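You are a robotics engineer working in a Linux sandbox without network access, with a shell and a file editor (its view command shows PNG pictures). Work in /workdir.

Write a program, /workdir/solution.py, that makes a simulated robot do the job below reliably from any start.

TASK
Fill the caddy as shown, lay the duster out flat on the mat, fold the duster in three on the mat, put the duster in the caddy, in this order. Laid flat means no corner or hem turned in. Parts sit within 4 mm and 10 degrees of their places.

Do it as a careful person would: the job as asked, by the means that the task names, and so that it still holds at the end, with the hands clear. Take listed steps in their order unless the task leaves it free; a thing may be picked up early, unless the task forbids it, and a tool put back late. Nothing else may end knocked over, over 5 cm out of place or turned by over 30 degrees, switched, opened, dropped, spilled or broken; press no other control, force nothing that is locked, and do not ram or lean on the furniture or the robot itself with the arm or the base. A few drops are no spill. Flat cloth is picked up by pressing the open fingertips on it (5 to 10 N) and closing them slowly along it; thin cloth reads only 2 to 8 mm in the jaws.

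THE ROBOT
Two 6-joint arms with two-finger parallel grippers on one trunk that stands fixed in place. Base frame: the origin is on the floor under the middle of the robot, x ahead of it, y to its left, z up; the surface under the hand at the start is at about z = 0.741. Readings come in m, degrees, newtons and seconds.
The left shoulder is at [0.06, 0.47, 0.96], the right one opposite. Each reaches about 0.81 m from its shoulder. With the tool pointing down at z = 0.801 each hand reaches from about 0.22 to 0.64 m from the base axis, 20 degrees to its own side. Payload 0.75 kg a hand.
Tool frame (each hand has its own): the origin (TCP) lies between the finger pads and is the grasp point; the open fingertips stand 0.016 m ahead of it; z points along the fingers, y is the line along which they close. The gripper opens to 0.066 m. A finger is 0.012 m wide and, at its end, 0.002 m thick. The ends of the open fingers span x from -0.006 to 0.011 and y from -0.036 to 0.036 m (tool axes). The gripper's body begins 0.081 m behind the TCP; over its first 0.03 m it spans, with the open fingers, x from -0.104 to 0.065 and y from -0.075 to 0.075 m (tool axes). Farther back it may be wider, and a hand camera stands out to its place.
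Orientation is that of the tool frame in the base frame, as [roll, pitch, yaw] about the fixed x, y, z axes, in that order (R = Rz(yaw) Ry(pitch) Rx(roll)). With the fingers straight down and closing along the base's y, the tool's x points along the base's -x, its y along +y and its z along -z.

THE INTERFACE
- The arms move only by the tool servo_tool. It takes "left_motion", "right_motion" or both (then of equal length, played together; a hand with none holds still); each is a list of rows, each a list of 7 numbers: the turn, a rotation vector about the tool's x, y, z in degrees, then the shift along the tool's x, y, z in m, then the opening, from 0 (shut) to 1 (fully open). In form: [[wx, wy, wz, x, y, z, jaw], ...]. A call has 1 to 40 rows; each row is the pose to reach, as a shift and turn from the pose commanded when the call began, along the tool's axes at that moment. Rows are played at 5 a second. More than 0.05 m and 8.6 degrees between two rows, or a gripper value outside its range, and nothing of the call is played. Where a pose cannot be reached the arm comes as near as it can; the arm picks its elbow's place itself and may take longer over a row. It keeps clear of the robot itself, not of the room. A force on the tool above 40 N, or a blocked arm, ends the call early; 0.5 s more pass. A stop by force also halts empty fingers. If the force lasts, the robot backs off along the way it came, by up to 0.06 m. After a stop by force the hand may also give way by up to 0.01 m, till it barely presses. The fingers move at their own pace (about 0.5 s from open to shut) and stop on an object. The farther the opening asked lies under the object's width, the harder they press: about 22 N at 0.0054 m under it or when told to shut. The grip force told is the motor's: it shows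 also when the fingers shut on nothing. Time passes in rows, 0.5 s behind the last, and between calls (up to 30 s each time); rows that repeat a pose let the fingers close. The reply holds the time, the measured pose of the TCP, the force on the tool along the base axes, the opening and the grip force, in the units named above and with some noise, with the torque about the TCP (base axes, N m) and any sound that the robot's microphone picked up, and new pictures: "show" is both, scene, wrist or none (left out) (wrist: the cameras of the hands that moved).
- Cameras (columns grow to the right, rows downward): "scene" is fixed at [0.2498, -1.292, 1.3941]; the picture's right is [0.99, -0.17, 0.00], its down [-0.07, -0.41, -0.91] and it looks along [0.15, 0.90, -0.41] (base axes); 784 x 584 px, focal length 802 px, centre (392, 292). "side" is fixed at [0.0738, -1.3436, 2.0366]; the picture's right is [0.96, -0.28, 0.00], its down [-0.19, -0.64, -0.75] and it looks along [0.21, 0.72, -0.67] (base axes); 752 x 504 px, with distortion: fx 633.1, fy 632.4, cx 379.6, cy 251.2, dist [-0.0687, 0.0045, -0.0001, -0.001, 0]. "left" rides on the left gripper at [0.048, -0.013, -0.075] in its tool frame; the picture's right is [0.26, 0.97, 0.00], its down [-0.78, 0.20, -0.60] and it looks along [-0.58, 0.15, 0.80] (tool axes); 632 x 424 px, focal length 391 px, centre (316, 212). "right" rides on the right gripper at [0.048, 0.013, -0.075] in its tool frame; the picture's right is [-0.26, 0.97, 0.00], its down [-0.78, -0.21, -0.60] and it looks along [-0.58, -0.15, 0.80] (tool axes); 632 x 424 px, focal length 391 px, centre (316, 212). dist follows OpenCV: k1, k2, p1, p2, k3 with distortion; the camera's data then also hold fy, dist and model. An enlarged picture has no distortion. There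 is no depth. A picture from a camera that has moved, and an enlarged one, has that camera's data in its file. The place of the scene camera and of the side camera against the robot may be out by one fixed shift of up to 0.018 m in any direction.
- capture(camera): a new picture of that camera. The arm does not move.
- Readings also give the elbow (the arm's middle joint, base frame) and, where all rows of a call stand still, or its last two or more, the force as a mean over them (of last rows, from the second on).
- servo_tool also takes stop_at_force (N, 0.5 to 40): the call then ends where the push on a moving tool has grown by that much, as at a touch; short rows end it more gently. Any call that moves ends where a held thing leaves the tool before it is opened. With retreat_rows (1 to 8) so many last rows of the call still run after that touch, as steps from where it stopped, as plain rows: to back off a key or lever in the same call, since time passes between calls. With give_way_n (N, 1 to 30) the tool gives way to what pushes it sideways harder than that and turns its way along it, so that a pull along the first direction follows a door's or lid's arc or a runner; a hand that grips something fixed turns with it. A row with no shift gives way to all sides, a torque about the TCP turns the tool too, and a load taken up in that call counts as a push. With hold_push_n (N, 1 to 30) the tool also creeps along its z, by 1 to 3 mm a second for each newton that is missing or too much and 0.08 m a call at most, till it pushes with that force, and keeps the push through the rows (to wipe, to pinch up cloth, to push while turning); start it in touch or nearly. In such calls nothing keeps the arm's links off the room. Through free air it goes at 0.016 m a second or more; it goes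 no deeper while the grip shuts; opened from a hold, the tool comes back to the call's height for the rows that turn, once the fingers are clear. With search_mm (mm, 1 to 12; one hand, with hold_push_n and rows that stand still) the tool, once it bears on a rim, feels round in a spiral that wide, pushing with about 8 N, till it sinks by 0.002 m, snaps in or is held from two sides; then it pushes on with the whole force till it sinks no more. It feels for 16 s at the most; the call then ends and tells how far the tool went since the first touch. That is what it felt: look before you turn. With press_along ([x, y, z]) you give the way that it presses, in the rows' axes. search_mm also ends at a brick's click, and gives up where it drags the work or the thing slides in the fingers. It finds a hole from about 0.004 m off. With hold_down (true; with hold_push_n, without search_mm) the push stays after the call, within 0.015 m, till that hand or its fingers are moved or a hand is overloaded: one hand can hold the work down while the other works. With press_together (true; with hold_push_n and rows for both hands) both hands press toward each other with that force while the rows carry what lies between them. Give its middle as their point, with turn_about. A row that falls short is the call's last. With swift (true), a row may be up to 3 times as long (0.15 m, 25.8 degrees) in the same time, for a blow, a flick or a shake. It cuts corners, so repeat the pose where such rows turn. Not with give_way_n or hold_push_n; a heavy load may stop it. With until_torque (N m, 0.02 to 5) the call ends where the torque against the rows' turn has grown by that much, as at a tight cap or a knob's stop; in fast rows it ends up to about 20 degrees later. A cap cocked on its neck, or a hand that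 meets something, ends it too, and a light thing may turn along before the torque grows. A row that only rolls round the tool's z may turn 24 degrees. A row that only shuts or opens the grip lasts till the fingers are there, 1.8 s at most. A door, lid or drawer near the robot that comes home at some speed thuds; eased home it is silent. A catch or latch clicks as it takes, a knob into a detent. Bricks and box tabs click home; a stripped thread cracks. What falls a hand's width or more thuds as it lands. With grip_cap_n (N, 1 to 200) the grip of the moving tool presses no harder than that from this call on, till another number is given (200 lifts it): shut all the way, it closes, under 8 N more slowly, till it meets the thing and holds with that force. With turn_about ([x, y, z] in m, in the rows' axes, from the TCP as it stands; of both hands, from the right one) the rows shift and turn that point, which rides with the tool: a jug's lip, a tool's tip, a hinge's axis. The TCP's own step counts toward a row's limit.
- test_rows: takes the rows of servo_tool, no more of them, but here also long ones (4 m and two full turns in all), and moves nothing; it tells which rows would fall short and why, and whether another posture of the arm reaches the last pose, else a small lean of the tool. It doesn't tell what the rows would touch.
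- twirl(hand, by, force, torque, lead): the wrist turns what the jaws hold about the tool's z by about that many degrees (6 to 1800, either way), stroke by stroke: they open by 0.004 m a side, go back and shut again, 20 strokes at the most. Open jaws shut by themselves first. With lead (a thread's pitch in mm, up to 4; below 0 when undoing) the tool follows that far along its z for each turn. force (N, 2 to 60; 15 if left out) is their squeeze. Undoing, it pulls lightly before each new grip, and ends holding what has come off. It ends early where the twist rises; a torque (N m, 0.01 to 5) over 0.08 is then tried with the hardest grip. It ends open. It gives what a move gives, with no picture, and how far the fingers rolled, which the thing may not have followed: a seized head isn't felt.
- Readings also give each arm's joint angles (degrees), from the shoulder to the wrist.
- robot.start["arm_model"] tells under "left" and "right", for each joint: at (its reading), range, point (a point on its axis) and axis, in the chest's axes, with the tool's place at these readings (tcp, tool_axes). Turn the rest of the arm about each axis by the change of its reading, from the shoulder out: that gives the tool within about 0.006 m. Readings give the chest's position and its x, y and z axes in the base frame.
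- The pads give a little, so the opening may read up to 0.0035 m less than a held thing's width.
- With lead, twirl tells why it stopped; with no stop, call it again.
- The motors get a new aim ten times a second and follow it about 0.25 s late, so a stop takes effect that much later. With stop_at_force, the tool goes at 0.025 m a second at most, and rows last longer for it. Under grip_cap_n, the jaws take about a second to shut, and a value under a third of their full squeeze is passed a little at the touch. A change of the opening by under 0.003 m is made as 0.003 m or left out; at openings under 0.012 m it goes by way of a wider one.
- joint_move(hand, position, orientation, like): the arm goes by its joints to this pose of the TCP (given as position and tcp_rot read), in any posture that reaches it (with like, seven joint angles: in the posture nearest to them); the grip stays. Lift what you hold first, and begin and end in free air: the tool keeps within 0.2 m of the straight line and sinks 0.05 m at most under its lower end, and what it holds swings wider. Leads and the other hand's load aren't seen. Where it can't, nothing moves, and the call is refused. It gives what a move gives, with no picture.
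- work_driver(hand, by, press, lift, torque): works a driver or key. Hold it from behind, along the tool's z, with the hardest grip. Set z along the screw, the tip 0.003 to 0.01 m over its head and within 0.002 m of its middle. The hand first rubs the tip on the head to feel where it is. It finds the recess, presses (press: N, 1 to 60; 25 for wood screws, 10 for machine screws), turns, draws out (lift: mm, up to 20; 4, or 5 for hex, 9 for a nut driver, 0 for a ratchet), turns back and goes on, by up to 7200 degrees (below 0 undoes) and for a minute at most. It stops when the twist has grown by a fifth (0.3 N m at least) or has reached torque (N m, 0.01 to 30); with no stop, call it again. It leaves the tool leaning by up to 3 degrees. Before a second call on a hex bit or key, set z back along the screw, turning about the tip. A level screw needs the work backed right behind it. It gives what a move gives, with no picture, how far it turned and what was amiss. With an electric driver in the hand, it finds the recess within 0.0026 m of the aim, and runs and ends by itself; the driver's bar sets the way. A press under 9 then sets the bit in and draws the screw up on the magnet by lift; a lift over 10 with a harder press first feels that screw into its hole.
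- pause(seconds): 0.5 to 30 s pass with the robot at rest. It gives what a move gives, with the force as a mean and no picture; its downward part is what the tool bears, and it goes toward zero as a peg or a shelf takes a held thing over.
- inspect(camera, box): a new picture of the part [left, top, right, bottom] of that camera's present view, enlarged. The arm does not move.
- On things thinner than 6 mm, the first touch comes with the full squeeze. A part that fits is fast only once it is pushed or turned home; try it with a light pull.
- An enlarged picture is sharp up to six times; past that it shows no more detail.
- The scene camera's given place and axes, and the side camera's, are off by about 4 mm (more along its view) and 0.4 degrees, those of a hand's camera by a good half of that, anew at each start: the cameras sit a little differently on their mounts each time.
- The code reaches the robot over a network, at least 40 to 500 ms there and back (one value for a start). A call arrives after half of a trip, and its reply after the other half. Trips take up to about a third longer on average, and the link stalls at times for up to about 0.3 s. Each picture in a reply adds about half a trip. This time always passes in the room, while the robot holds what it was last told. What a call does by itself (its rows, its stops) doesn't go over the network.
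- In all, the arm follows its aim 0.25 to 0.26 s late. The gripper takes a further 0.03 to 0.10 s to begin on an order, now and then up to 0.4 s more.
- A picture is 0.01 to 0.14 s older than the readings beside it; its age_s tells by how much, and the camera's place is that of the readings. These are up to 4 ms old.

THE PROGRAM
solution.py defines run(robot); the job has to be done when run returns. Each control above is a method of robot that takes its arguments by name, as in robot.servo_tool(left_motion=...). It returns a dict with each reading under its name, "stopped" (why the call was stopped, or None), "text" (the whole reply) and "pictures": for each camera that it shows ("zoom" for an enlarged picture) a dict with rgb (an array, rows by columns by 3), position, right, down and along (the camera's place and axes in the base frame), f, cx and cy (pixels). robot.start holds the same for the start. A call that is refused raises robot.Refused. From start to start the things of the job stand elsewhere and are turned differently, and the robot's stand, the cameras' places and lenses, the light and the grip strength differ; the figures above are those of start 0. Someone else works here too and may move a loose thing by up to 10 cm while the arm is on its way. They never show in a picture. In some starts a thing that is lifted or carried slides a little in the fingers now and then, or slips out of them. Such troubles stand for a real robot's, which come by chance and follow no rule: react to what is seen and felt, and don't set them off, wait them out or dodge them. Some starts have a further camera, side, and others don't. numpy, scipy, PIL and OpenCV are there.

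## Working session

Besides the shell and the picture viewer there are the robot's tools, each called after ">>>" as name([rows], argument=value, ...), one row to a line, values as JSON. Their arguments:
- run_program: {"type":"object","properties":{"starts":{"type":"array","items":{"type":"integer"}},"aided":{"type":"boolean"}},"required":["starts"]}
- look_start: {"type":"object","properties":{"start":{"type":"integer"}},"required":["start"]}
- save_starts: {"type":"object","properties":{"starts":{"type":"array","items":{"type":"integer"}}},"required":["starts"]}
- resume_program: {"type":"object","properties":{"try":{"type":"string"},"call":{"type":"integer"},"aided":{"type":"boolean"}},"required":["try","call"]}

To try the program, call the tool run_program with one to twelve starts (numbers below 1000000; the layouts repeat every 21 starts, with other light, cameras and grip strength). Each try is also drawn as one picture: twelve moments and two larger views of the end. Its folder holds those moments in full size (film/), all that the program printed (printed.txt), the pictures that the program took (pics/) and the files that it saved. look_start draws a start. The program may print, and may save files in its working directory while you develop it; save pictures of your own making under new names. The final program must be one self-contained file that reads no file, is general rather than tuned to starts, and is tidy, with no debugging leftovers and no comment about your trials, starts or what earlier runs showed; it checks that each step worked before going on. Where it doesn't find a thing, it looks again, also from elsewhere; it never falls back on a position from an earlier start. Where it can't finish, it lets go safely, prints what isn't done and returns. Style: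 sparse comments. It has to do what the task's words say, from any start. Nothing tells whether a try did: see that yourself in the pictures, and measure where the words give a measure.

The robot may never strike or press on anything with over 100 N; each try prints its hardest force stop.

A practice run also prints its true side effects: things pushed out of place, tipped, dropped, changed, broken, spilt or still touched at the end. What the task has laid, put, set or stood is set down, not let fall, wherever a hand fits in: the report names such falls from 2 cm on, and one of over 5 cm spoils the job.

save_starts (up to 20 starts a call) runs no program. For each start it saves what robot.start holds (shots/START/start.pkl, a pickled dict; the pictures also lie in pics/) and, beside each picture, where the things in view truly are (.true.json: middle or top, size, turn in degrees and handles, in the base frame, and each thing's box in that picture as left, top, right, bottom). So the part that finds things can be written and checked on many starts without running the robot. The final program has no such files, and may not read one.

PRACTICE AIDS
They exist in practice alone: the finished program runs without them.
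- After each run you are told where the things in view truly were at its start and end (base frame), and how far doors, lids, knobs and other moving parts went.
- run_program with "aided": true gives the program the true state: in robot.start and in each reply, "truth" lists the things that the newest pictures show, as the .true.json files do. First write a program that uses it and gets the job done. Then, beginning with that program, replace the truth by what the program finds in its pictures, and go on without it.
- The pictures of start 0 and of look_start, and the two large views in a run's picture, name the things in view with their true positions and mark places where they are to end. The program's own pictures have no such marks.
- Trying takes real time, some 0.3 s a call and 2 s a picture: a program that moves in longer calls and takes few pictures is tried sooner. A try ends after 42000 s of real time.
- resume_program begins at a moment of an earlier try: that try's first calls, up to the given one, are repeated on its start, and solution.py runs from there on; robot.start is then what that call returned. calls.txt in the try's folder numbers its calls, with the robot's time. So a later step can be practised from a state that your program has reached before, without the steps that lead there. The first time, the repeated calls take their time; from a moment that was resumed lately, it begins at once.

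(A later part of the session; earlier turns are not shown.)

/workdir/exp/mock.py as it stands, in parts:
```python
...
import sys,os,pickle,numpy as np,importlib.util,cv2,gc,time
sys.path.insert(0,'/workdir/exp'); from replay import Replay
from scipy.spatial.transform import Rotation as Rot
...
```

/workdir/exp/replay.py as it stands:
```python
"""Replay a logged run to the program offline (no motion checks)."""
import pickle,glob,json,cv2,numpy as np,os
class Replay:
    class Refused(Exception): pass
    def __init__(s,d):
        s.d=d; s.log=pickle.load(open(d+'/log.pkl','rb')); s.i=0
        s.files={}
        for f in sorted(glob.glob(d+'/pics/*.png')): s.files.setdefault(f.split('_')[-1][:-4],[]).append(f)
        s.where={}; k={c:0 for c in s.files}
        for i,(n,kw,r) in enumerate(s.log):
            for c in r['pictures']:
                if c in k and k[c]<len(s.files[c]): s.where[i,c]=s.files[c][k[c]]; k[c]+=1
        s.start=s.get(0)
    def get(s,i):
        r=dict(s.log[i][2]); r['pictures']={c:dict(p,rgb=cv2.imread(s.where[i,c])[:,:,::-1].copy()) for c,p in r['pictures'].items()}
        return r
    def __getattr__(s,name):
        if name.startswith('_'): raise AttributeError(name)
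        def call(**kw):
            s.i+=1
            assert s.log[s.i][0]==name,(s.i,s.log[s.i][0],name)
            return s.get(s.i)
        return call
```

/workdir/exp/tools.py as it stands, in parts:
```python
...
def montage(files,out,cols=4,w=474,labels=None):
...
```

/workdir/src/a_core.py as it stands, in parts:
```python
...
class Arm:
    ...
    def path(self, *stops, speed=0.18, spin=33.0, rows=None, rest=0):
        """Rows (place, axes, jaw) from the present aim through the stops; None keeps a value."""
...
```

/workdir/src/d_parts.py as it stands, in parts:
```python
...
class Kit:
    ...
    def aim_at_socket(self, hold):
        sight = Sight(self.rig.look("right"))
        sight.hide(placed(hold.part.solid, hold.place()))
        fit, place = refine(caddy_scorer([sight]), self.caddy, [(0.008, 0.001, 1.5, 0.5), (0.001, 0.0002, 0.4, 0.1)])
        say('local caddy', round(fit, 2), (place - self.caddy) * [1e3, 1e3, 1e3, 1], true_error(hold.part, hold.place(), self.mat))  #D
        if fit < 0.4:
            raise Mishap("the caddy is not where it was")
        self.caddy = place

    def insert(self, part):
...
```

>>> run_program(starts=[3,13,17,4,16,20,19,40,1,2,6,21], aided=true)

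```text
start 3: the program ran to its end; ended at 277 s after 230 calls; force stops 0; side effects: none; picture: runs/015_start3/film.png
truly, at the start (base frame, m): caddy middle [0.425, -0.35, 0.755], turned -87.0 degrees; beeswax tin middle [0.327, 0.356, 0.757], turned -75.0 degrees; cork rubbing block middle [0.395, 0.435, 0.758], turned 137.0 degrees; pale filler stick middle [0.427, 0.336, 0.765], turned 91.0 degrees; dark filler stick middle [0.429, 0.278, 0.765], turned -4.0 degrees; small oil bottle middle [0.274, 0.291, 0.781], turned 145.0 degrees; duster middle [0.534, 0.378, 0.752], its own corners [[0.413, 0.481, 0.741], [0.462, 0.26, 0.746], [0.633, 0.311, 0.742], [0.626, 0.48, 0.742]], 51% lying open; mat top [0.44, 0.015, 0.743], turned -90.0 degrees; caddy top [0.427, -0.382, 0.746], turned -87.0 degrees
truly, at the end (base frame, m): caddy middle [0.423, -0.35, 0.755], turned -87.0 degrees; beeswax tin middle [0.346, 0.426, 0.757], turned -76.0 degrees; cork rubbing block middle [0.367, -0.286, 0.772], turned 93.0 degrees; pale filler stick middle [0.405, -0.282, 0.778], turned -85.0 degrees; dark filler stick middle [0.473, -0.279, 0.779], turned -93.0 degrees; small oil bottle middle [0.537, -0.275, 0.795], turned 67.0 degrees; duster middle [0.534, 0.378, 0.752], its own corners [[0.413, 0.481, 0.741], [0.462, 0.26, 0.746], [0.633, 0.311, 0.742], [0.626, 0.48, 0.742]], 51% lying open; mat top [0.44, 0.015, 0.743], turned -90.0 degrees; caddy top [0.425, -0.382, 0.746], turned -87.0 degrees; forked post middle [0.33, -0.561, 0.75], turned 0.0 degrees; model slat middle [0.498, -0.5, 0.745], turned 0.0 degrees; crest rail middle [0.498, -0.556, 0.747], turned 0.0 degrees; model leg middle [0.31, -0.667, 0.768], turned -93.0 degrees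; cherry plank middle [0.498, -0.61, 0.752], turned 0.0 degrees; dark plank middle [0.498, -0.653, 0.752], turned 0.0 degrees; model leg middle [0.318, -0.733, 0.768], turned -88.0 degrees
the beeswax tin is not where it was
the beeswax tin is not where it was
the beeswax tin is not where it was
the beeswax tin is not where it was
the beeswax tin is not where it was
crash

start 13: the program ran to its end; ended at 301 s after 236 calls; force stops 0; side effects: none; picture: runs/015_start13/film.png
truly, at the start (base frame, m): caddy middle [0.518, -0.469, 0.755], turned -88.0 degrees; beeswax tin middle [0.356, 0.32, 0.757], turned 1.0 degrees; cork rubbing block middle [0.456, 0.283, 0.758], turned -113.0 degrees; pale filler stick middle [0.45, 0.235, 0.765], turned -1.0 degrees; dark filler stick middle [0.341, 0.212, 0.765], turned 40.0 degrees; small oil bottle middle [0.404, 0.217, 0.781], turned -17.0 degrees; duster middle [0.584, 0.278, 0.752], its own corners [[0.463, 0.381, 0.741], [0.512, 0.16, 0.746], [0.683, 0.211, 0.742], [0.676, 0.38, 0.742]], 51% lying open; mat top [0.49, -0.085, 0.743], turned -90.0 degrees; caddy top [0.52, -0.501, 0.746], turned -88.0 degrees
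truly, at the end (base frame, m): caddy middle [0.524, -0.467, 0.755], turned -88.0 degrees; beeswax tin middle [0.401, -0.403, 0.771], turned -89.0 degrees; cork rubbing block middle [0.469, -0.401, 0.772], turned 91.0 degrees; pale filler stick middle [0.526, -0.4, 0.779], turned -44.0 degrees; dark filler stick middle [0.576, -0.398, 0.779], turned -25.0 degrees; small oil bottle middle [0.64, -0.396, 0.795], turned -111.0 degrees; duster middle [0.584, 0.278, 0.752], its own corners [[0.463, 0.381, 0.741], [0.512, 0.16, 0.746], [0.683, 0.211, 0.742], [0.676, 0.38, 0.742]], 51% lying open; mat top [0.49, -0.085, 0.743], turned -90.0 degrees; caddy top [0.524, -0.499, 0.746], turned -88.0 degrees; model slat middle [0.548, -0.6, 0.745], turned 0.0 degrees; forked post middle [0.38, -0.661, 0.75], turned 0.0 degrees; crest rail middle [0.548, -0.656, 0.747], turned 0.0 degrees; cherry plank middle [0.548, -0.71, 0.752], turned 0.0 degrees; dark plank middle [0.548, -0.753, 0.752], turned 0.0 degrees; leaflet middle [0.843, -0.345, 0.873], turned -95.0 degrees

start 17: the program ran to its end; ended at 296 s after 225 calls; force stops 0; side effects: none; picture: runs/015_start17/film.png
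truly, at the start (base frame, m): caddy middle [0.494, -0.401, 0.755], turned -89.0 degrees; beeswax tin middle [0.312, 0.356, 0.757], turned 91.0 degrees; cork rubbing block middle [0.38, 0.299, 0.758], turned -93.0 degrees; pale filler stick middle [0.296, 0.048, 0.765], turned 66.0 degrees; dark filler stick middle [0.388, 0.412, 0.765], turned -123.0 degrees; small oil bottle middle [0.438, 0.292, 0.781], turned 58.0 degrees; duster middle [0.589, 0.278, 0.742], its own corners [[0.438, 0.409, 0.741], [0.449, 0.142, 0.744], [0.726, 0.147, 0.754], [0.716, 0.425, 0.741]], 100% lying open; mat top [0.49, -0.035, 0.743], turned -90.0 degrees; caddy top [0.495, -0.433, 0.746], turned -89.0 degrees
truly, at the end (base frame, m): caddy middle [0.495, -0.4, 0.755], turned -89.0 degrees; beeswax tin middle [0.373, -0.336, 0.771], turned 0.0 degrees; cork rubbing block middle [0.444, -0.333, 0.78], turned 91.0 degrees; pale filler stick middle [0.497, -0.332, 0.779], turned 10.0 degrees; dark filler stick middle [0.547, -0.331, 0.779], turned 132.0 degrees; small oil bottle middle [0.611, -0.329, 0.795], turned -25.0 degrees; duster middle [0.589, 0.278, 0.742], its own corners [[0.438, 0.409, 0.741], [0.449, 0.142, 0.744], [0.726, 0.147, 0.754], [0.716, 0.425, 0.741]], 100% lying open; mat top [0.49, -0.035, 0.743], turned -90.0 degrees; caddy top [0.495, -0.432, 0.746], turned -89.0 degrees; model slat middle [0.548, -0.55, 0.745], turned 0.0 degrees; forked post middle [0.38, -0.611, 0.75], turned 0.0 degrees; crest rail middle [0.548, -0.606, 0.747], turned 0.0 degrees; cherry plank middle [0.548, -0.66, 0.752], turned 0.0 degrees; dark plank middle [0.548, -0.703, 0.752], turned 0.0 degrees

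start 4: the program ran to its end; ended at 362 s after 230 calls; force stops 0; side effects: none; picture: runs/015_start4/film.png
truly, at the start (base frame, m): caddy middle [0.515, -0.253, 0.755], turned -85.0 degrees; beeswax tin middle [0.365, 0.569, 0.757], turned -173.0 degrees; cork rubbing block middle [0.443, 0.508, 0.759], turned -127.0 degrees; pale filler stick middle [0.425, 0.432, 0.765], turned 39.0 degrees; dark filler stick middle [0.289, 0.3, 0.765], turned -56.0 degrees; small oil bottle middle [0.354, 0.451, 0.781], turned 31.0 degrees; duster middle [0.579, 0.453, 0.741], its own corners [[0.43, 0.59, 0.741], [0.438, 0.312, 0.744], [0.721, 0.32, 0.741], [0.71, 0.599, 0.741]], 100% lying open; mat top [0.49, 0.115, 0.743], turned -90.0 degrees; caddy top [0.518, -0.285, 0.746], turned -85.0 degrees
truly, at the end (base frame, m): caddy middle [0.514, -0.254, 0.755], turned -85.0 degrees; beeswax tin middle [0.388, -0.197, 0.771], turned 56.0 degrees; cork rubbing block middle [0.457, -0.191, 0.772], turned 94.0 degrees; pale filler stick middle [0.513, -0.186, 0.779], turned -69.0 degrees; dark filler stick middle [0.562, -0.181, 0.779], turned -131.0 degrees; small oil bottle middle [0.626, -0.176, 0.795], turned -78.0 degrees; duster middle [0.577, 0.452, 0.741], its own corners [[0.426, 0.586, 0.741], [0.439, 0.31, 0.744], [0.721, 0.321, 0.741], [0.706, 0.601, 0.741]], 100% lying open; mat top [0.49, 0.115, 0.743], turned -90.0 degrees; caddy top [0.517, -0.286, 0.746], turned -85.0 degrees; model slat middle [0.548, -0.4, 0.745], turned 0.0 degrees; forked post middle [0.38, -0.461, 0.75], turned 0.0 degrees; crest rail middle [0.548, -0.456, 0.747], turned 0.0 degrees; cherry plank middle [0.548, -0.51, 0.752], turned 0.0 degrees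; model leg middle [0.36, -0.567, 0.768], turned -93.0 degrees; dark plank middle [0.548, -0.553, 0.752], turned 0.0 degrees; leaflet middle [0.809, -0.224, 0.873], turned -91.0 degrees

start 16: the program ran to its end; ended at 181 s after 118 calls; force stops 0; side effects: none; picture: runs/015_start16/film.png
truly, at the start (base frame, m): caddy middle [0.535, -0.302, 0.755], turned -85.0 degrees; beeswax tin middle [0.497, 0.37, 0.757], turned 126.0 degrees; cork rubbing block middle [0.456, 0.465, 0.758], turned -60.0 degrees; pale filler stick middle [0.392, 0.466, 0.765], turned 135.0 degrees; dark filler stick middle [0.411, 0.355, 0.765], turned -60.0 degrees; small oil bottle middle [0.369, 0.41, 0.781], turned -8.0 degrees; duster middle [0.634, 0.428, 0.752], its own corners [[0.513, 0.531, 0.741], [0.562, 0.31, 0.746], [0.733, 0.361, 0.742], [0.726, 0.53, 0.742]], 51% lying open; mat top [0.54, 0.065, 0.743], turned -90.0 degrees; caddy top [0.538, -0.334, 0.746], turned -85.0 degrees; leaflet middle [0.869, 0.27, 0.873], turned -90.0 degrees
truly, at the end (base frame, m): caddy middle [0.536, -0.302, 0.755], turned -85.0 degrees; beeswax tin middle [0.497, 0.37, 0.757], turned 126.0 degrees; cork rubbing block middle [0.456, 0.465, 0.758], turned -60.0 degrees; pale filler stick middle [0.392, 0.466, 0.765], turned 135.0 degrees; dark filler stick middle [0.562, -0.164, 0.751], turned -174.0 degrees; small oil bottle middle [0.615, -0.227, 0.785], turned -84.0 degrees; duster middle [0.634, 0.428, 0.752], its own corners [[0.513, 0.531, 0.741], [0.562, 0.31, 0.746], [0.733, 0.361, 0.742], [0.726, 0.53, 0.742]], 51% lying open; mat top [0.54, 0.065, 0.743], turned -90.0 degrees; caddy top [0.538, -0.334, 0.746], turned -85.0 degrees; forked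 post middle [0.43, -0.511, 0.75], turned 0.0 degrees; model leg middle [0.41, -0.617, 0.768], turned -93.0 degrees; model slat middle [0.598, -0.45, 0.745], turned 0.0 degrees; model leg middle [0.418, -0.683, 0.768], turned -88.0 degrees; crest rail middle [0.598, -0.506, 0.747], turned 0.0 degrees; cherry plank middle [0.598, -0.56, 0.752], turned 0.0 degrees
the caddy is not where it was
the dark stick is not where it was
the dark stick is not where it was
the dark stick is not where it was
the dark stick is not where it was
crash

start 20: the program ran to its end; ended at 343 s after 260 calls; force stops 0; side effects: none; picture: runs/015_start20/film.png
truly, at the start (base frame, m): caddy middle [0.496, -0.414, 0.755], turned -91.0 degrees; beeswax tin middle [0.309, 0.28, 0.757], turned -20.0 degrees; cork rubbing block middle [0.439, 0.361, 0.759], turned -8.0 degrees; pale filler stick middle [0.359, 0.349, 0.765], turned 167.0 degrees; dark filler stick middle [0.442, 0.309, 0.766], turned -122.0 degrees; small oil bottle middle [0.406, 0.236, 0.781], turned -40.0 degrees; duster middle [0.576, 0.289, 0.741], its own corners [[0.43, 0.431, 0.741], [0.431, 0.157, 0.744], [0.712, 0.149, 0.741], [0.713, 0.429, 0.741]], 100% lying open; mat top [0.49, -0.035, 0.743], turned -90.0 degrees; caddy top [0.496, -0.446, 0.746], turned -91.0 degrees
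truly, at the end (base frame, m): caddy middle [0.498, -0.415, 0.755], turned -91.0 degrees; beeswax tin middle [0.346, -0.001, 0.76], turned -42.0 degrees; cork rubbing block middle [0.448, -0.345, 0.772], turned -91.0 degrees; pale filler stick middle [0.49, -0.356, 0.778], turned 118.0 degrees; dark filler stick middle [0.553, -0.347, 0.779], turned 173.0 degrees; small oil bottle middle [0.617, -0.348, 0.795], turned -123.0 degrees; duster middle [0.576, 0.289, 0.741], its own corners [[0.43, 0.431, 0.741], [0.431, 0.157, 0.744], [0.712, 0.149, 0.741], [0.713, 0.429, 0.741]], 100% lying open; mat top [0.49, -0.035, 0.743], turned -90.0 degrees; caddy top [0.498, -0.447, 0.746], turned -91.0 degrees
the beeswax tin is not where it was
the beeswax tin is not where it was
the beeswax tin is not where it was
the beeswax tin is not where it was
the beeswax tin is not where it was
crash

start 19: the program ran to its end; ended at 49 s after 33 calls; force stops 0; side effects: none; picture: runs/015_start19/film.png
truly, at the start (base frame, m): caddy middle [0.525, -0.418, 0.755], turned -90.0 degrees; beeswax tin middle [0.372, 0.385, 0.757], turned 88.0 degrees; cork rubbing block middle [0.409, 0.317, 0.758], turned 162.0 degrees; pale filler stick middle [0.292, 0.088, 0.765], turned -67.0 degrees; dark filler stick middle [0.307, 0.228, 0.765], turned 31.0 degrees; small oil bottle middle [0.351, 0.305, 0.781], turned 4.0 degrees; duster middle [0.579, 0.309, 0.741], its own corners [[0.44, 0.455, 0.74], [0.43, 0.176, 0.744], [0.714, 0.167, 0.741], [0.718, 0.447, 0.741]], 100% lying open; mat top [0.49, -0.035, 0.743], turned -90.0 degrees; caddy top [0.525, -0.45, 0.746], turned -90.0 degrees
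truly, at the end (base frame, m): caddy middle [0.525, -0.418, 0.755], turned -90.0 degrees; beeswax tin middle [0.372, 0.385, 0.757], turned 88.0 degrees; cork rubbing block middle [0.39, 0.293, 0.758], turned 104.0 degrees; pale filler stick middle [0.292, 0.088, 0.765], turned -67.0 degrees; dark filler stick middle [0.307, 0.228, 0.765], turned 31.0 degrees; small oil bottle middle [0.351, 0.305, 0.781], turned 4.0 degrees; duster middle [0.479, 0.054, 0.744], its own corners [[0.295, 0.134, 0.747], [0.396, -0.109, 0.758], [0.657, -0.028, 0.744], [0.556, 0.235, 0.743]], 100% lying open; mat top [0.49, -0.035, 0.743], turned -90.0 degrees; caddy top [0.525, -0.45, 0.746], turned -90.0 degrees
crash

start 40: the program ran to its end; ended at 86 s after 50 calls; force stops 0; side effects: none; picture: runs/015_start40/film.png
truly, at the start (base frame, m): caddy middle [0.525, -0.418, 0.755], turned -90.0 degrees; beeswax tin middle [0.372, 0.385, 0.757], turned 88.0 degrees; cork rubbing block middle [0.409, 0.317, 0.758], turned 162.0 degrees; pale filler stick middle [0.292, 0.088, 0.765], turned -67.0 degrees; dark filler stick middle [0.307, 0.228, 0.765], turned 31.0 degrees; small oil bottle middle [0.351, 0.305, 0.781], turned 4.0 degrees; duster middle [0.579, 0.309, 0.741], its own corners [[0.44, 0.455, 0.74], [0.43, 0.176, 0.744], [0.713, 0.167, 0.741], [0.718, 0.447, 0.741]], 100% lying open; mat top [0.49, -0.035, 0.743], turned -90.0 degrees; caddy top [0.525, -0.45, 0.746], turned -90.0 degrees
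truly, at the end (base frame, m): caddy middle [0.525, -0.418, 0.755], turned -90.0 degrees; beeswax tin middle [0.372, 0.385, 0.757], turned 88.0 degrees; cork rubbing block middle [0.389, 0.297, 0.758], turned 103.0 degrees; pale filler stick middle [0.292, 0.088, 0.765], turned -67.0 degrees; dark filler stick middle [0.307, 0.228, 0.765], turned 31.0 degrees; small oil bottle middle [0.351, 0.305, 0.781], turned 4.0 degrees; duster middle [0.421, 0.0, 0.753], its own corners [[0.425, 0.012, 0.744], [0.336, -0.136, 0.766], [0.54, 0.009, 0.744], [0.327, 0.123, 0.754]], 43% lying open; mat top [0.49, -0.035, 0.743], turned -90.0 degrees; caddy top [0.525, -0.45, 0.746], turned -90.0 degrees
crash

start 1: the program ran to its end; ended at 48 s after 34 calls; force stops 0; side effects: none; picture: runs/015_start1/film.png
truly, at the start (base frame, m): caddy middle [0.428, -0.366, 0.755], turned -91.0 degrees; beeswax tin middle [0.372, 0.317, 0.757], turned -152.0 degrees; cork rubbing block middle [0.358, 0.399, 0.758], turned 89.0 degrees; pale filler stick middle [0.317, 0.439, 0.765], turned 110.0 degrees; dark filler stick middle [0.273, 0.319, 0.765], turned -7.0 degrees; small oil bottle middle [0.281, 0.382, 0.781], turned -141.0 degrees; duster middle [0.534, 0.378, 0.752], its own corners [[0.413, 0.481, 0.741], [0.462, 0.261, 0.746], [0.633, 0.311, 0.742], [0.626, 0.48, 0.742]], 51% lying open; mat top [0.44, 0.015, 0.743], turned -90.0 degrees; caddy top [0.428, -0.398, 0.746], turned -91.0 degrees; leaflet middle [0.769, 0.22, 0.873], turned -90.0 degrees
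truly, at the end (base frame, m): caddy middle [0.428, -0.366, 0.755], turned -91.0 degrees; beeswax tin middle [0.372, 0.317, 0.757], turned -152.0 degrees; cork rubbing block middle [0.358, 0.399, 0.758], turned 89.0 degrees; pale filler stick middle [0.317, 0.439, 0.765], turned 110.0 degrees; dark filler stick middle [0.273, 0.319, 0.765], turned -7.0 degrees; small oil bottle middle [0.281, 0.382, 0.781], turned -141.0 degrees; duster middle [0.451, 0.065, 0.748], its own corners [[0.298, 0.163, 0.752], [0.372, -0.102, 0.754], [0.547, 0.048, 0.744], [0.57, 0.208, 0.746]], 75% lying open; mat top [0.44, 0.015, 0.743], turned -90.0 degrees; caddy top [0.428, -0.398, 0.746], turned -91.0 degrees
crash

start 2: the program ran to its end; ended at 54 s after 34 calls; force stops 0; side effects: none; picture: runs/015_start2/film.png
truly, at the start (base frame, m): caddy middle [0.431, -0.354, 0.755], turned -91.0 degrees; beeswax tin middle [0.295, 0.369, 0.757], turned -100.0 degrees; cork rubbing block middle [0.305, 0.453, 0.758], turned -177.0 degrees; pale filler stick middle [0.378, 0.318, 0.765], turned 72.0 degrees; dark filler stick middle [0.311, 0.298, 0.765], turned 113.0 degrees; small oil bottle middle [0.364, 0.408, 0.781], turned 61.0 degrees; duster middle [0.534, 0.378, 0.752], its own corners [[0.413, 0.481, 0.741], [0.462, 0.26, 0.746], [0.633, 0.311, 0.742], [0.626, 0.48, 0.742]], 51% lying open; mat top [0.44, 0.015, 0.743], turned -90.0 degrees; caddy top [0.431, -0.386, 0.746], turned -91.0 degrees; leaflet middle [0.769, 0.22, 0.873], turned -90.0 degrees
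truly, at the end (base frame, m): caddy middle [0.431, -0.354, 0.755], turned -91.0 degrees; beeswax tin middle [0.295, 0.369, 0.757], turned -100.0 degrees; cork rubbing block middle [0.305, 0.453, 0.758], turned -177.0 degrees; pale filler stick middle [0.378, 0.318, 0.765], turned 72.0 degrees; dark filler stick middle [0.311, 0.298, 0.765], turned 113.0 degrees; small oil bottle middle [0.364, 0.408, 0.781], turned 61.0 degrees; duster middle [0.449, 0.068, 0.748], its own corners [[0.293, 0.164, 0.748], [0.368, -0.1, 0.753], [0.544, 0.059, 0.744], [0.565, 0.214, 0.746]], 75% lying open; mat top [0.44, 0.015, 0.743], turned -90.0 degrees; caddy top [0.431, -0.386, 0.746], turned -91.0 degrees
crash

start 6: the program ran to its end; ended at 48 s after 34 calls; force stops 0; side effects: none; picture: runs/015_start6/film.png
truly, at the start (base frame, m): caddy middle [0.456, -0.354, 0.755], turned -86.0 degrees; beeswax tin middle [0.359, 0.306, 0.757], turned 98.0 degrees; cork rubbing block middle [0.376, 0.382, 0.758], turned -84.0 degrees; pale filler stick middle [0.285, 0.343, 0.765], turned -25.0 degrees; dark filler stick middle [0.299, 0.466, 0.765], turned -80.0 degrees; small oil bottle middle [0.31, 0.399, 0.781], turned 162.0 degrees; duster middle [0.534, 0.378, 0.752], its own corners [[0.413, 0.481, 0.741], [0.462, 0.26, 0.746], [0.633, 0.311, 0.742], [0.626, 0.48, 0.742]], 51% lying open; mat top [0.44, 0.015, 0.743], turned -90.0 degrees; caddy top [0.459, -0.386, 0.746], turned -86.0 degrees
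truly, at the end (base frame, m): caddy middle [0.456, -0.354, 0.755], turned -86.0 degrees; beeswax tin middle [0.359, 0.306, 0.757], turned 98.0 degrees; cork rubbing block middle [0.375, 0.381, 0.758], turned -81.0 degrees; pale filler stick middle [0.285, 0.343, 0.765], turned -25.0 degrees; dark filler stick middle [0.299, 0.466, 0.765], turned -80.0 degrees; small oil bottle middle [0.31, 0.399, 0.781], turned 162.0 degrees; duster middle [0.449, 0.068, 0.748], its own corners [[0.295, 0.166, 0.75], [0.366, -0.1, 0.753], [0.545, 0.056, 0.744], [0.567, 0.212, 0.746]], 76% lying open; mat top [0.44, 0.015, 0.743], turned -90.0 degrees; caddy top [0.459, -0.386, 0.746], turned -86.0 degrees
crash

start 21: the program ran to its end; ended at 61 s after 35 calls; force stops 0; side effects: none; picture: runs/015_start21/film.png
truly, at the start (base frame, m): caddy middle [0.471, -0.412, 0.755], turned -93.0 degrees; beeswax tin middle [0.324, 0.375, 0.757], turned -14.0 degrees; cork rubbing block middle [0.424, 0.381, 0.758], turned 55.0 degrees; pale filler stick middle [0.43, 0.326, 0.765], turned -123.0 degrees; dark filler stick middle [0.293, 0.109, 0.765], turned 13.0 degrees; small oil bottle middle [0.322, 0.284, 0.781], turned -58.0 degrees; duster middle [0.59, 0.303, 0.742], its own corners [[0.45, 0.453, 0.74], [0.44, 0.173, 0.744], [0.722, 0.158, 0.741], [0.733, 0.436, 0.743]], 100% lying open; mat top [0.49, -0.035, 0.743], turned -90.0 degrees; caddy top [0.469, -0.444, 0.746], turned -93.0 degrees
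truly, at the end (base frame, m): caddy middle [0.471, -0.412, 0.755], turned -93.0 degrees; beeswax tin middle [0.324, 0.375, 0.757], turned -14.0 degrees; cork rubbing block middle [0.403, 0.356, 0.758], turned 6.0 degrees; pale filler stick middle [0.318, 0.24, 0.748], turned -161.0 degrees; dark filler stick middle [0.293, 0.109, 0.765], turned 13.0 degrees; small oil bottle middle [0.322, 0.284, 0.781], turned -58.0 degrees; duster middle [0.495, 0.064, 0.744], its own corners [[0.313, 0.154, 0.744], [0.406, -0.098, 0.757], [0.668, -0.025, 0.744], [0.579, 0.241, 0.742]], 100% lying open; mat top [0.49, -0.035, 0.743], turned -90.0 degrees; caddy top [0.469, -0.444, 0.746], turned -93.0 degrees; leaflet middle [0.819, 0.17, 0.873], turned -90.0 degrees; leaflet middle [0.814, -0.283, 0.873], turned -85.0 degrees
crash
```

```bash
cd /workdir; for s in 19 40 1 21; do echo "== $s"; grep -v checkpoint runs/015_start$s/notes.txt | sed 's/CRASH.*line \([0-9]*\), in/CRASH \1/' | grep -v "] duster" | cut -c1-210 | tail -n +7 | tail -7; done; for s in 3 13 17 4 16 20; do echo "== $s"; grep -E "local|hover|near|direct|search|spiral|home|MISH|STOP" runs/015_start$s/notes.txt | sed -e 's/^\[[0-9]* t=[0-9]*\]//' -e "s/('TRUE.*//" -e 's/ 0\.0[0-9]*$//' | grep -v hover | cut -c1-100 | awk '/local/{printf "\n"} {printf "%s |", $0}' | sed -e 's/depth //g; s/ off//g; s/local caddy//' | cut -c1-420; echo; done
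```

```text
== 19
[27 t=39] pinch [(0.0015, 27.8)]
[28 t=41] carried [(0.0015, ([-11., 18., 3.]))]
[32 t=48] gaze -28.6 [0.3181 -0.1796 1.1216]
[33 t=48] see 0.942 0.89 [0.2871 0.2831] [([0.655, -0.025]), ([0.554, 0.232])]
[33 t=48]  duster [[0.295, 0.134, 0.747], [0.396, -0.109, 0.758], [0.657, -0.028, 0.744], [0.556, 0.235, 0.743]] 1.0 0.758
[33 t=48] CRASH 1164 corner raise Mishap("no corner of the duster shows") <run_path>.Mishap: no corner of the duster shows 
[33 t=48] end
== 40
[43 t=74] carried [(0.0014, ([8., -9., -7.])), (0.0014, ([10., 10., -7.]))]
[47 t=82] gaze -15.1 [0.2676 -0.239 1.1216]
[48 t=82] see 0.418 1.0 [0.2984 0.2079] [([0.331, -0.115]), ([0.348, -0.142]), ([0.539, 0.01 ]), ([0.356, 0.154]), ([0.33 , 0.128])]
[48 t=82]  duster [[0.425, 0.012, 0.744], [0.336, -0.136, 0.766], [0.54, 0.009, 0.744], [0.327, 0.123, 0.754]] 0.43 0.771
[50 t=86] corner [0.3558 0.1538] -84 []
[50 t=86] CRASH 1271 take_corners raise Mishap("the duster's corner is not where it was") <run_path>.Mishap: the duster's corner is not where it was 
[50 t=86] end
== 1
[28 t=37] pinch [(0.0016, 21.3)]
[29 t=41] carried [(0.0016, ([-10., 18., 3.]))]
[33 t=48] gaze -28.8 [0.2828 -0.1903 1.1213]
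[34 t=48] see 0.71 0.98 [0.2753 0.273 ] [([0.373, -0.101]), ([0.581, 0.031]), ([0.571, 0.202])]
[34 t=48]  duster [[0.298, 0.163, 0.752], [0.372, -0.102, 0.754], [0.547, 0.048, 0.744], [0.57, 0.208, 0.746]] 0.75 0.775
[34 t=48] CRASH 1164 corner raise Mishap("no corner of the duster shows") <run_path>.Mishap: no corner of the duster shows 
[34 t=48] end
== 21
[31 t=57] gaze -34.1 [0.2546 -0.0635 1.0847]
[32 t=57] see 0.945 0.86 [0.2886 0.2825] [([0.418, -0.104]), ([0.667, -0.027]), ([0.581, 0.232])]
[32 t=57]  duster [[0.313, 0.154, 0.744], [0.406, -0.098, 0.757], [0.668, -0.025, 0.744], [0.579, 0.241, 0.742]] 1.0 0.757
[34 t=60] corner [0.5814 0.2324] -113 [(([-0.001, 0.004]), -103)]
[35 t=60] corner [0.4181 -0.1037] 77 []
[35 t=60] CRASH 1271 take_corners raise Mishap("the duster's corner is not where it was") <run_path>.Mishap: the duster's corner is not where it was 
[35 t=60] end
== 3

  0.54 [0.8 -0.4 0. 0.2]  | near -1.2 [-0.7 -0.4 1.2 0.1] F [13.1 4.1 -6. ] | direct 3.0 [1.1 0.3 -3. 0.1] F [2.6 -0.1 7.3] | spiral 7.0 [0.1 0.2 -7. 0.3] F [-16.2 -7.6 1.3] | home 17.0 [-0.3 0.3 -17. 0.2] F [7.8 1.1 16.8] | home2 17.0 [-0.1 0.4 -17. 0.2] F [-3.8 -4.4 16.5] |
  0.6 [-1.8 1. 0. -0.6]  | near -1.3 [-1.3 -2. 1.3 0. ] F [3.4 1.9 -5.9] | direct 2.9 [1.7 -0.8 -2.9 -0.1] F [1.4 -0.5 7.5] | spiral 4.9 [1.4 -0. -4.9 -0. ] F [-11.8 -5.7 1. ] | home 17.4 [-0.1 -0.3 -17.4 0.3] F [2.6 -0.3 11.5] | home2 17.5 [-0. -0.3 -17.5 0.3] F [3.8 0.9 15.5] |
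  0.6 [-0.4 -1.6 0. 0.3]  | near -2.0 [-0.3 -2. 2. -0.2] F [-3.3 -2.1 -7.1] | direct 0.9 [2.2 0.3 -0.9 -0. ] F [3.4 -0.1 15.8] | spiral 0.9 [2.8 0.6 -0.9 0.5] F [-12.8 -8.4 10.5] | spiral 0.8 [3.4 0.3 -0.8 0.3] F [-13. -8.3 10. ] | spiral 0.8 [3.8 0.8 -0.8 0.3] F [-13.8 -7.4 11.1] |
  0.57 [0. 0.6 0. 0.2]  | near -1.6 [-1.2 -2. 1.6 -0.1] F [1.5 0.3 -5.4] | direct 4.1 [0.5 -0.2 -4.1 -0.1] F [-0.3 -1.5 5.3] | home 16.8 [-0.2 -0.6 -16.8 0.2] F [2.6 0.8 18.3] | home2 17.1 [-0.1 -0.6 -17.1 0.1] F [-6.5 -3.5 19.3] | MISHAP the beeswax tin is not where it was | MISHAP the beeswax tin is not where it was | MISHAP the beeswax tin is not where it was | MISHAP the beeswax tin is not where it was | MISHAP t

== 13

  0.62 [1.4 -0.8 0. 0.5]  | near -0.0 [-1.3 1.2 0. 0.2] F [19.1 2.7 -3. ] | direct -0.3 [1.1 1.7 0.3 0.2] F [5.7 1.5 7.7] | spiral -0.0 [1.5 1.5 0. 0.1] F [-25.3 -4.3 4.4] | spiral -0.1 [3.1 -0.4 0.1 -0.2] F [-25.4 -4.4 5.1] | spiral 5.5 [1.7 -0.6 -5.5 0.1] F [-25.1 -4.7 0.6] | home 15.5 [1.1 0.7 -15.5 -0.2] F [12.7 2.2 15.4] | home2 15.5 [1.1 0.7 -15.5 -0.1] F [10.9 0.4 17.5] |
  0.59 [2.2 1.6 0. -0.9]  | near -0.3 [-2.1 0.7 0.3 -0.2] F [-7.2 -0.7 -3.7] | direct -0.3 [3. 1.1 0.3 -0.2] F [1.4 1.4 8.5] | spiral -0.2 [3.6 1.9 0.2 -0.2] F [-19.6 -2.8 7.6] | spiral -0.4 [4.6 0.3 0.4 -0.4] F [-20.5 -4.3 7.1] | spiral 0.4 [4.4 -1.1 -0.4 -0.1] F [-17.3 -2.6 8.3] |
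  0.57 [0.4 -0.6 0. -0.1]  | near -2.1 [-1.9 0.8 2.1 0.2] F [-14.2 -4. 0.3] | direct 0.2 [1.2 2. -0.2 0. ] F [4.7 1.9 15.2] | spiral 0.2 [1.1 1.9 -0.2 0.3] F [-20.1 -3.7 8.4] | spiral 0.6 [2.8 -0.4 -0.6 0.2] F [-19.5 -4.6 8.4] | spiral 0.8 [3.3 0.6 -0.8 -0.2] F [-20.6 -4.4 7.7] |
  0.55 [2.8 0.6 0. 0.2]  | near -1.3 [-3.4 1.6 1.3 0. ] F [-6.8 -0.9 1.2] | direct 5.1 [0.1 0.5 -5.1 -0.1] F [2.3 0.1 4.2] | home 15.5 [-0.5 -0. -15.5 -0.2] F [5.4 -0.8 15.4] | home2 15.7 [-0.4 -0. -15.7 -0.2] F [2.6 -0.4 17.8] |
  0.51 [-1.2 -0.6 0. -0.2]  | near -0.7 [-2.8 -0.3 0.7 0.1] F [9.7 2.2 -6.4] | direct 4.1 [-0.1 0.5 -4.1 -0. ] F [3.9 0.5 4.6] | home 15.7 [0. -0.2 -15.7 0.1] F [-0.4 -1.1 14.9] | home2 15.9 [0.3 -0.1 -15.9 0.2] F [-0.2 -0.4 18.3] |

== 17

  0.54 [0. 1.6 0. -0.3]  | near 0.1 [-0.4 0.6 -0.1 -0.4] F [-3.5 -1.5 -7.3] | direct 2.5 [0.8 0.5 -2.5 -0. ] F [7.6 0.6 7.1] | spiral 2.8 [0.9 -0.3 -2.8 -0.1] F [-22.9 -7.5 5.4] | spiral 3.0 [0.9 -1.2 -3. 0.1] F [-22.9 -6.3 5.1] | spiral 2.6 [1.5 -0.3 -2.6 0.1] F [-23.9 -6.9 6.4] |
  0.6 [1. -0.8 0. 0.2]  | near -0.1 [-1.8 -0.3 0.1 -0.1] F [17.7 4.8 -4.4] | direct 2.3 [0.5 -2.1 -2.3 0.2] F [-5. -1.1 8. ] | spiral 3.8 [-0.1 -0.8 -3.8 0.3] F [-7.2 -2.2 4.2] | home 18.2 [-1.6 0.4 -18.2 0.4] F [5.3 1.1 10.6] | home2 18.3 [-1.1 0.3 -18.3 0.4] F [2.8 0.7 14.4] |
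  0.58 [-0.8 -0.2 0. -0.1]  | near -4.0 [-0.9 -0.7 4. 0.2] F [-0.4 -0.3 -8.1] | direct 2.1 [1.2 1.5 -2.1 0.2] F [2.3 0.2 7. ] | spiral 6.6 [0.6 0.3 -6.6 0.1] F [-11.7 -4.9 2.1] | home 17.1 [0.1 0.4 -17.1 0.2] F [2.6 0.2 14.6] | home2 17.1 [0.2 0.2 -17.1 0.2] F [1.7 -0.3 15.5] |
  0.56 [-0.4 -0.2 0. 0.2]  | near -0.8 [-2. 0.5 0.8 0.3] F [12.8 3.8 -4.3] | direct -0.1 [-0.3 0.3 0.1 0.1] F [-4.8 -1.3 13.4] | spiral 1.0 [1.4 0.1 -1. -0. ] F [-13.4 -5.8 7.7] | spiral 1.4 [1.7 0. -1.4 -0.3] F [-12.4 -6.6 8.2] | spiral 2.7 [4.1 0.4 -2.7 -0.3] F [-9.8 -6.6 3.5] |
  0.43 [0.6 0.6 0. 0.1]  | near -1.6 [-1. -0.9 1.6 -0.6] F [4.6 2.4 -5.8] | direct 4.5 [0.4 -0. -4.5 -0.5] F [2.6 0.3 5.9] | home 15.1 [-0.7 -1.1 -15.1 -0.3] F [-1.8 -1.2 22.5] | home2 15.2 [-0.4 -1.2 -15.2 -0.3] F [0.3 0.2 30.2] |

== 4

  0.65 [1.6 -0.4 0. 0.3]  | near -2.2 [0.7 0.7 2.2 0. ] F [18.2 11.9 -3.5] | direct 0.0 [0.8 0.6 -0. 0.2] F [-4. -2.3 3.2] | STOPPED stopped in row 3 (right hand): it sank and bears again, or is held from two sides; the comm | search 17.2 [0.6 -1.3 -17.2 0.1] F [-2.3 -0.5 9.5] | home 17.0 [-0.3 0.1 -17. -0.1] F [-19.3 -10.4 2.9] | home2 17.1 [-0.2 0.2 -17.1 0. ] F [-9.6 -4. 10.3] |
  0.61 [-2.2 0.4 0. -1.5]  | near -6.1 [2.6 0.9 6.1 0.3] F [-5.9 -4. -4.4] | direct 2.5 [0.4 0.7 -2.5 0.2] F [-9.7 -6.8 4. ] | search 17.0 [3.1 1.2 -17. -0.8] F [-1.8 -1.2 11.3] | home 17.1 [0. 0.2 -17.1 0.4] F [-19.3 -13.1 18.6] | home2 17.2 [0. 0.2 -17.2 0.7] F [-6.3 -4.6 21. ] |
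  0.57 [1.8 -0.2 0. 1.1]  | near 1.8 [-1.7 -1.8 -1.8 -0.3] F [0.5 0.4 -6.7] | direct 2.5 [1.7 0. -2.5 -0.4] F [0.6 -0.2 6.1] | STOPPED stopped in row 3 (right hand): it sank and bears again, or is held from two sides; the comm | search 17.2 [1. -0.5 -17.2 -0.4] F [-0.1 0.5 10.3] | home 17.1 [-0.2 0.1 -17.1 -0.1] F [-13.3 -8.5 5.1] | home2 17.2 [-0.2 0.1 -17.2 -0.2] F [-13. -7.2 9.5] |
  0.6 [-1. -1.2 0. -0.3]  | near -2.9 [0.5 -0.3 2.9 0.3] F [1.9 2.3 3.6] | direct 3.4 [-0.7 -0.6 -3.4 0.2] F [-6.5 -3.8 8.4] | home 17.0 [-0.1 -0.4 -17. -0.1] F [4.1 3.2 15.5] | home2 17.2 [0. -0.2 -17.2 -0.2] F [4.4 5.2 18.7] |
  0.54 [-0.4 -0.6 0. 0.2]  | near -2.2 [0.4 -0.4 2.2 0.4] F [0.8 -0.8 2.4] | direct 3.7 [-0. 0. -3.7 -0.1] F [1.7 1.5 4.5] | home 16.8 [-0.2 -0.3 -16.8 -0.1] F [2.7 0.9 13.1] | home2 16.8 [-0.1 -0.2 -16.8 -0.1] F [-2.5 -2.1 16.6] |

== 16

  0.62 [1.6 0.6 0. -0.1]  | near -0.1 [-1.8 0.3 0.1 0. ] F [-4. -2. -7.3] | direct -1.6 [3.6 1.8 1.6 0. ] F [15.3 8. 8.5] | search -0.6 [8.9 3.5 0.6 -0.1] F [0.5 0. 11.1] |
  0.36 [-0.2 -1. 0. 0.4]  | MISHAP the caddy is not where it was | MISHAP the dark stick is not where it was | MISHAP the dark stick is not where it was | MISHAP the dark stick is not where it was | MISHAP the dark stick is not where it was |

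== 20

  0.55 [2.6 -1.4 0. 0.6]  | near 1.5 [-2.3 0.2 -1.5 -0.1] F [-3.9 0.1 2.8] | direct 5.2 [0.2 0. -5.2 -0. ] F [-2.2 -0.1 3.6] | home 12.5 [-0. -0.1 -12.5 0. ] F [-10.7 -1.6 14.9] | home2 12.7 [0.5 -0.1 -12.7 -0.1] F [-20.2 -4.5 18.3] |
  0.63 [-0.4 1.2 0. -0.9]  | near -1.2 [-1.1 0.1 1.2 -0. ] F [-4. -2.4 2. ] | direct 4.5 [0.3 0.7 -4.5 -0.1] F [-0.3 -0.7 4.3] | home 14.6 [-0.4 0.6 -14.6 -0.2] F [-3.9 -1.8 16.1] | home2 14.4 [0.3 0.4 -14.4 -0.1] F [-4. -1.6 18.1] |
  0.61 [-0.2 0. 0. -0.2]  | near -2.0 [0.9 -2.3 2. 0. ] F [4. 2.5 -4.5] | direct -0.3 [2.8 -2.1 0.3 -0.1] F [2.1 -0.6 14.2] | search 5.1 [-0.4 -1.8 -5.1 0.2] F [-0.5 1. 12.3] | home 11.9 [-2.9 0.6 -11.9 -0.1] F [-14.5 1.2 23.1] | home2 14.8 [-3.2 0.7 -14.8 -0. ] F [-12. 2.4 22. ] |
  0.54 [0.6 -1.4 0. 0.3]  | near -0.7 [-0.9 -0.5 0.7 -0. ] F [7. 2.1 -6.9] | direct -0.7 [0.4 -0.2 0.7 0.5] F [-0.3 0.6 19.9] | STOPPED stopped in row 3 (right hand): it sank and bears again, or is held from two sides; the comm | search 13.1 [-0.9 1.3 -13.1 0.2] F [-0.8 -0.1 12. ] | home 13.4 [0.2 -0.1 -13.4 0.2] F [-4.5 -0.4 20.6] | home2 14.0 [0.3 -0.4 -14. 0.2] F [-2.1 0.5 25.4] | MISHAP the beeswax tin is not whe
```

```bash
cd /workdir; cat > exp/pics.py <<'E'
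"""pics.py out cols width crop(l,t,r,b|-) run:callidx[:cam] ..."""
import sys; sys.path.insert(0,'/workdir/exp')
from replay import *; from tools import montage
R={}; ims=[]; lab=[]
for a in sys.argv[5:]:
    run,idx=a.split(':'); r=R.get(run) or R.setdefault(run,Replay('runs/'+run.replace('_','_start')))
    for i in idx.split(','):
        f=[v for k,v in r.where.items() if k[0]==int(i)][0]; im=cv2.imread(f)
        if sys.argv[4]!='-': l,t,rr,b=map(int,sys.argv[4].split(',')); im=im[t:b,l:rr]
        ims.append(im); lab.append(f'{run}:{i}')
montage(ims,sys.argv[1],int(sys.argv[2]),int(sys.argv[3]),lab)
E
for s in 3 20 16; do echo $s $(grep -E "\] (offset|local|over|in\?|after)" runs/015_start$s/notes.txt | awk '{gsub(/\[/,"",$1); printf "%s:%s ",substr($3,1,2),$1}'); done; grep -E "note beeswax" runs/015_start{3,20}/notes.txt | cut -c1-150 | sed 's/runs.015_start//; s/notes.txt//'| awk 'NR%3==1'
```

```text
3 of:27 of:40 lo:44 ov:48 in:56 af:60 of:70 of:87 lo:91 ov:95 in:103 af:107 of:113 of:130 lo:134 ov:137 in:145 af:149 of:157 of:171 lo:175 ov:179 in:186 af:190
20 of:28 of:45 lo:49 ov:53 in:60 af:64 of:71 of:88 lo:92 ov:96 in:103 af:107 of:113 of:129 lo:133 ov:137 in:145 af:149 of:156 of:173 lo:177 ov:181 in:189 af:193 of:203
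16 of:24 of:40 lo:44 ov:48 in:54 af:58 of:64 of:80 lo:84
3/:[18 t=19] note beeswax tin 0.43 [0.3273 0.3541 0.74 0. ] ('TRUE', ([1., -0.]), 'z', 0, 0.74, 'tilt', 0, '')
3/:[199 t=241] note beeswax tin 0.38 [0.3463 0.4243 0.74 0. ] ('TRUE', ([1., 0.]), 'z', 0, 0.74, 'tilt', 0, '')
3/:[207 t=250] note beeswax tin 0.36 [0.346 0.4239 0.74 0. ] ('TRUE', ([1., -0.]), 'z', 0, 0.74, 'tilt', 0, '')
3/:[215 t=260] note beeswax tin 0.35 [0.3459 0.4243 0.74 0. ] ('TRUE', ([1., 0.]), 'z', 0, 0.74, 'tilt', 0, '')
3/:[223 t=269] note beeswax tin 0.35 [0.3457 0.4238 0.74 0. ] ('TRUE', ([1., -0.]), 'z', 0, 0.74, 'tilt', 0, '')
20/:[18 t=20] note beeswax tin 0.45 [0.3067 0.2819 0.74 0. ] ('TRUE', ([-1., -2.]), 'z', 0, 0.74, 'tilt', 0, '')
20/:[212 t=284] note beeswax tin 0.41 [0.345 0.0009 0.743 0. ] ('TRUE', ([0., -2.]), 'z', 0, 0.743, 'tilt', 0, '')
20/:[221 t=294] note beeswax tin 0.46 [0.3455 -0.0001 0.743 0. ] ('TRUE', ([1., -3.]), 'z', 0, 0.743, 'tilt', 0, '')
20/:[230 t=306] note beeswax tin 0.0 None 
20/:[236 t=313] note beeswax tin 0.2 None 
20/:[244 t=324] note beeswax tin 0.36 [0.3448 0.001 0.743 0. ] ('TRUE', ([-0., -2.]), 'z', 0, 0.743, 'tilt', 0, '')
20/:[253 t=334] note beeswax tin 0.49 [0.345 -0.0001 0.743 0. ] ('TRUE', ([0., -3.]), 'z', 0, 0.743, 'tilt', 0, '')
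```

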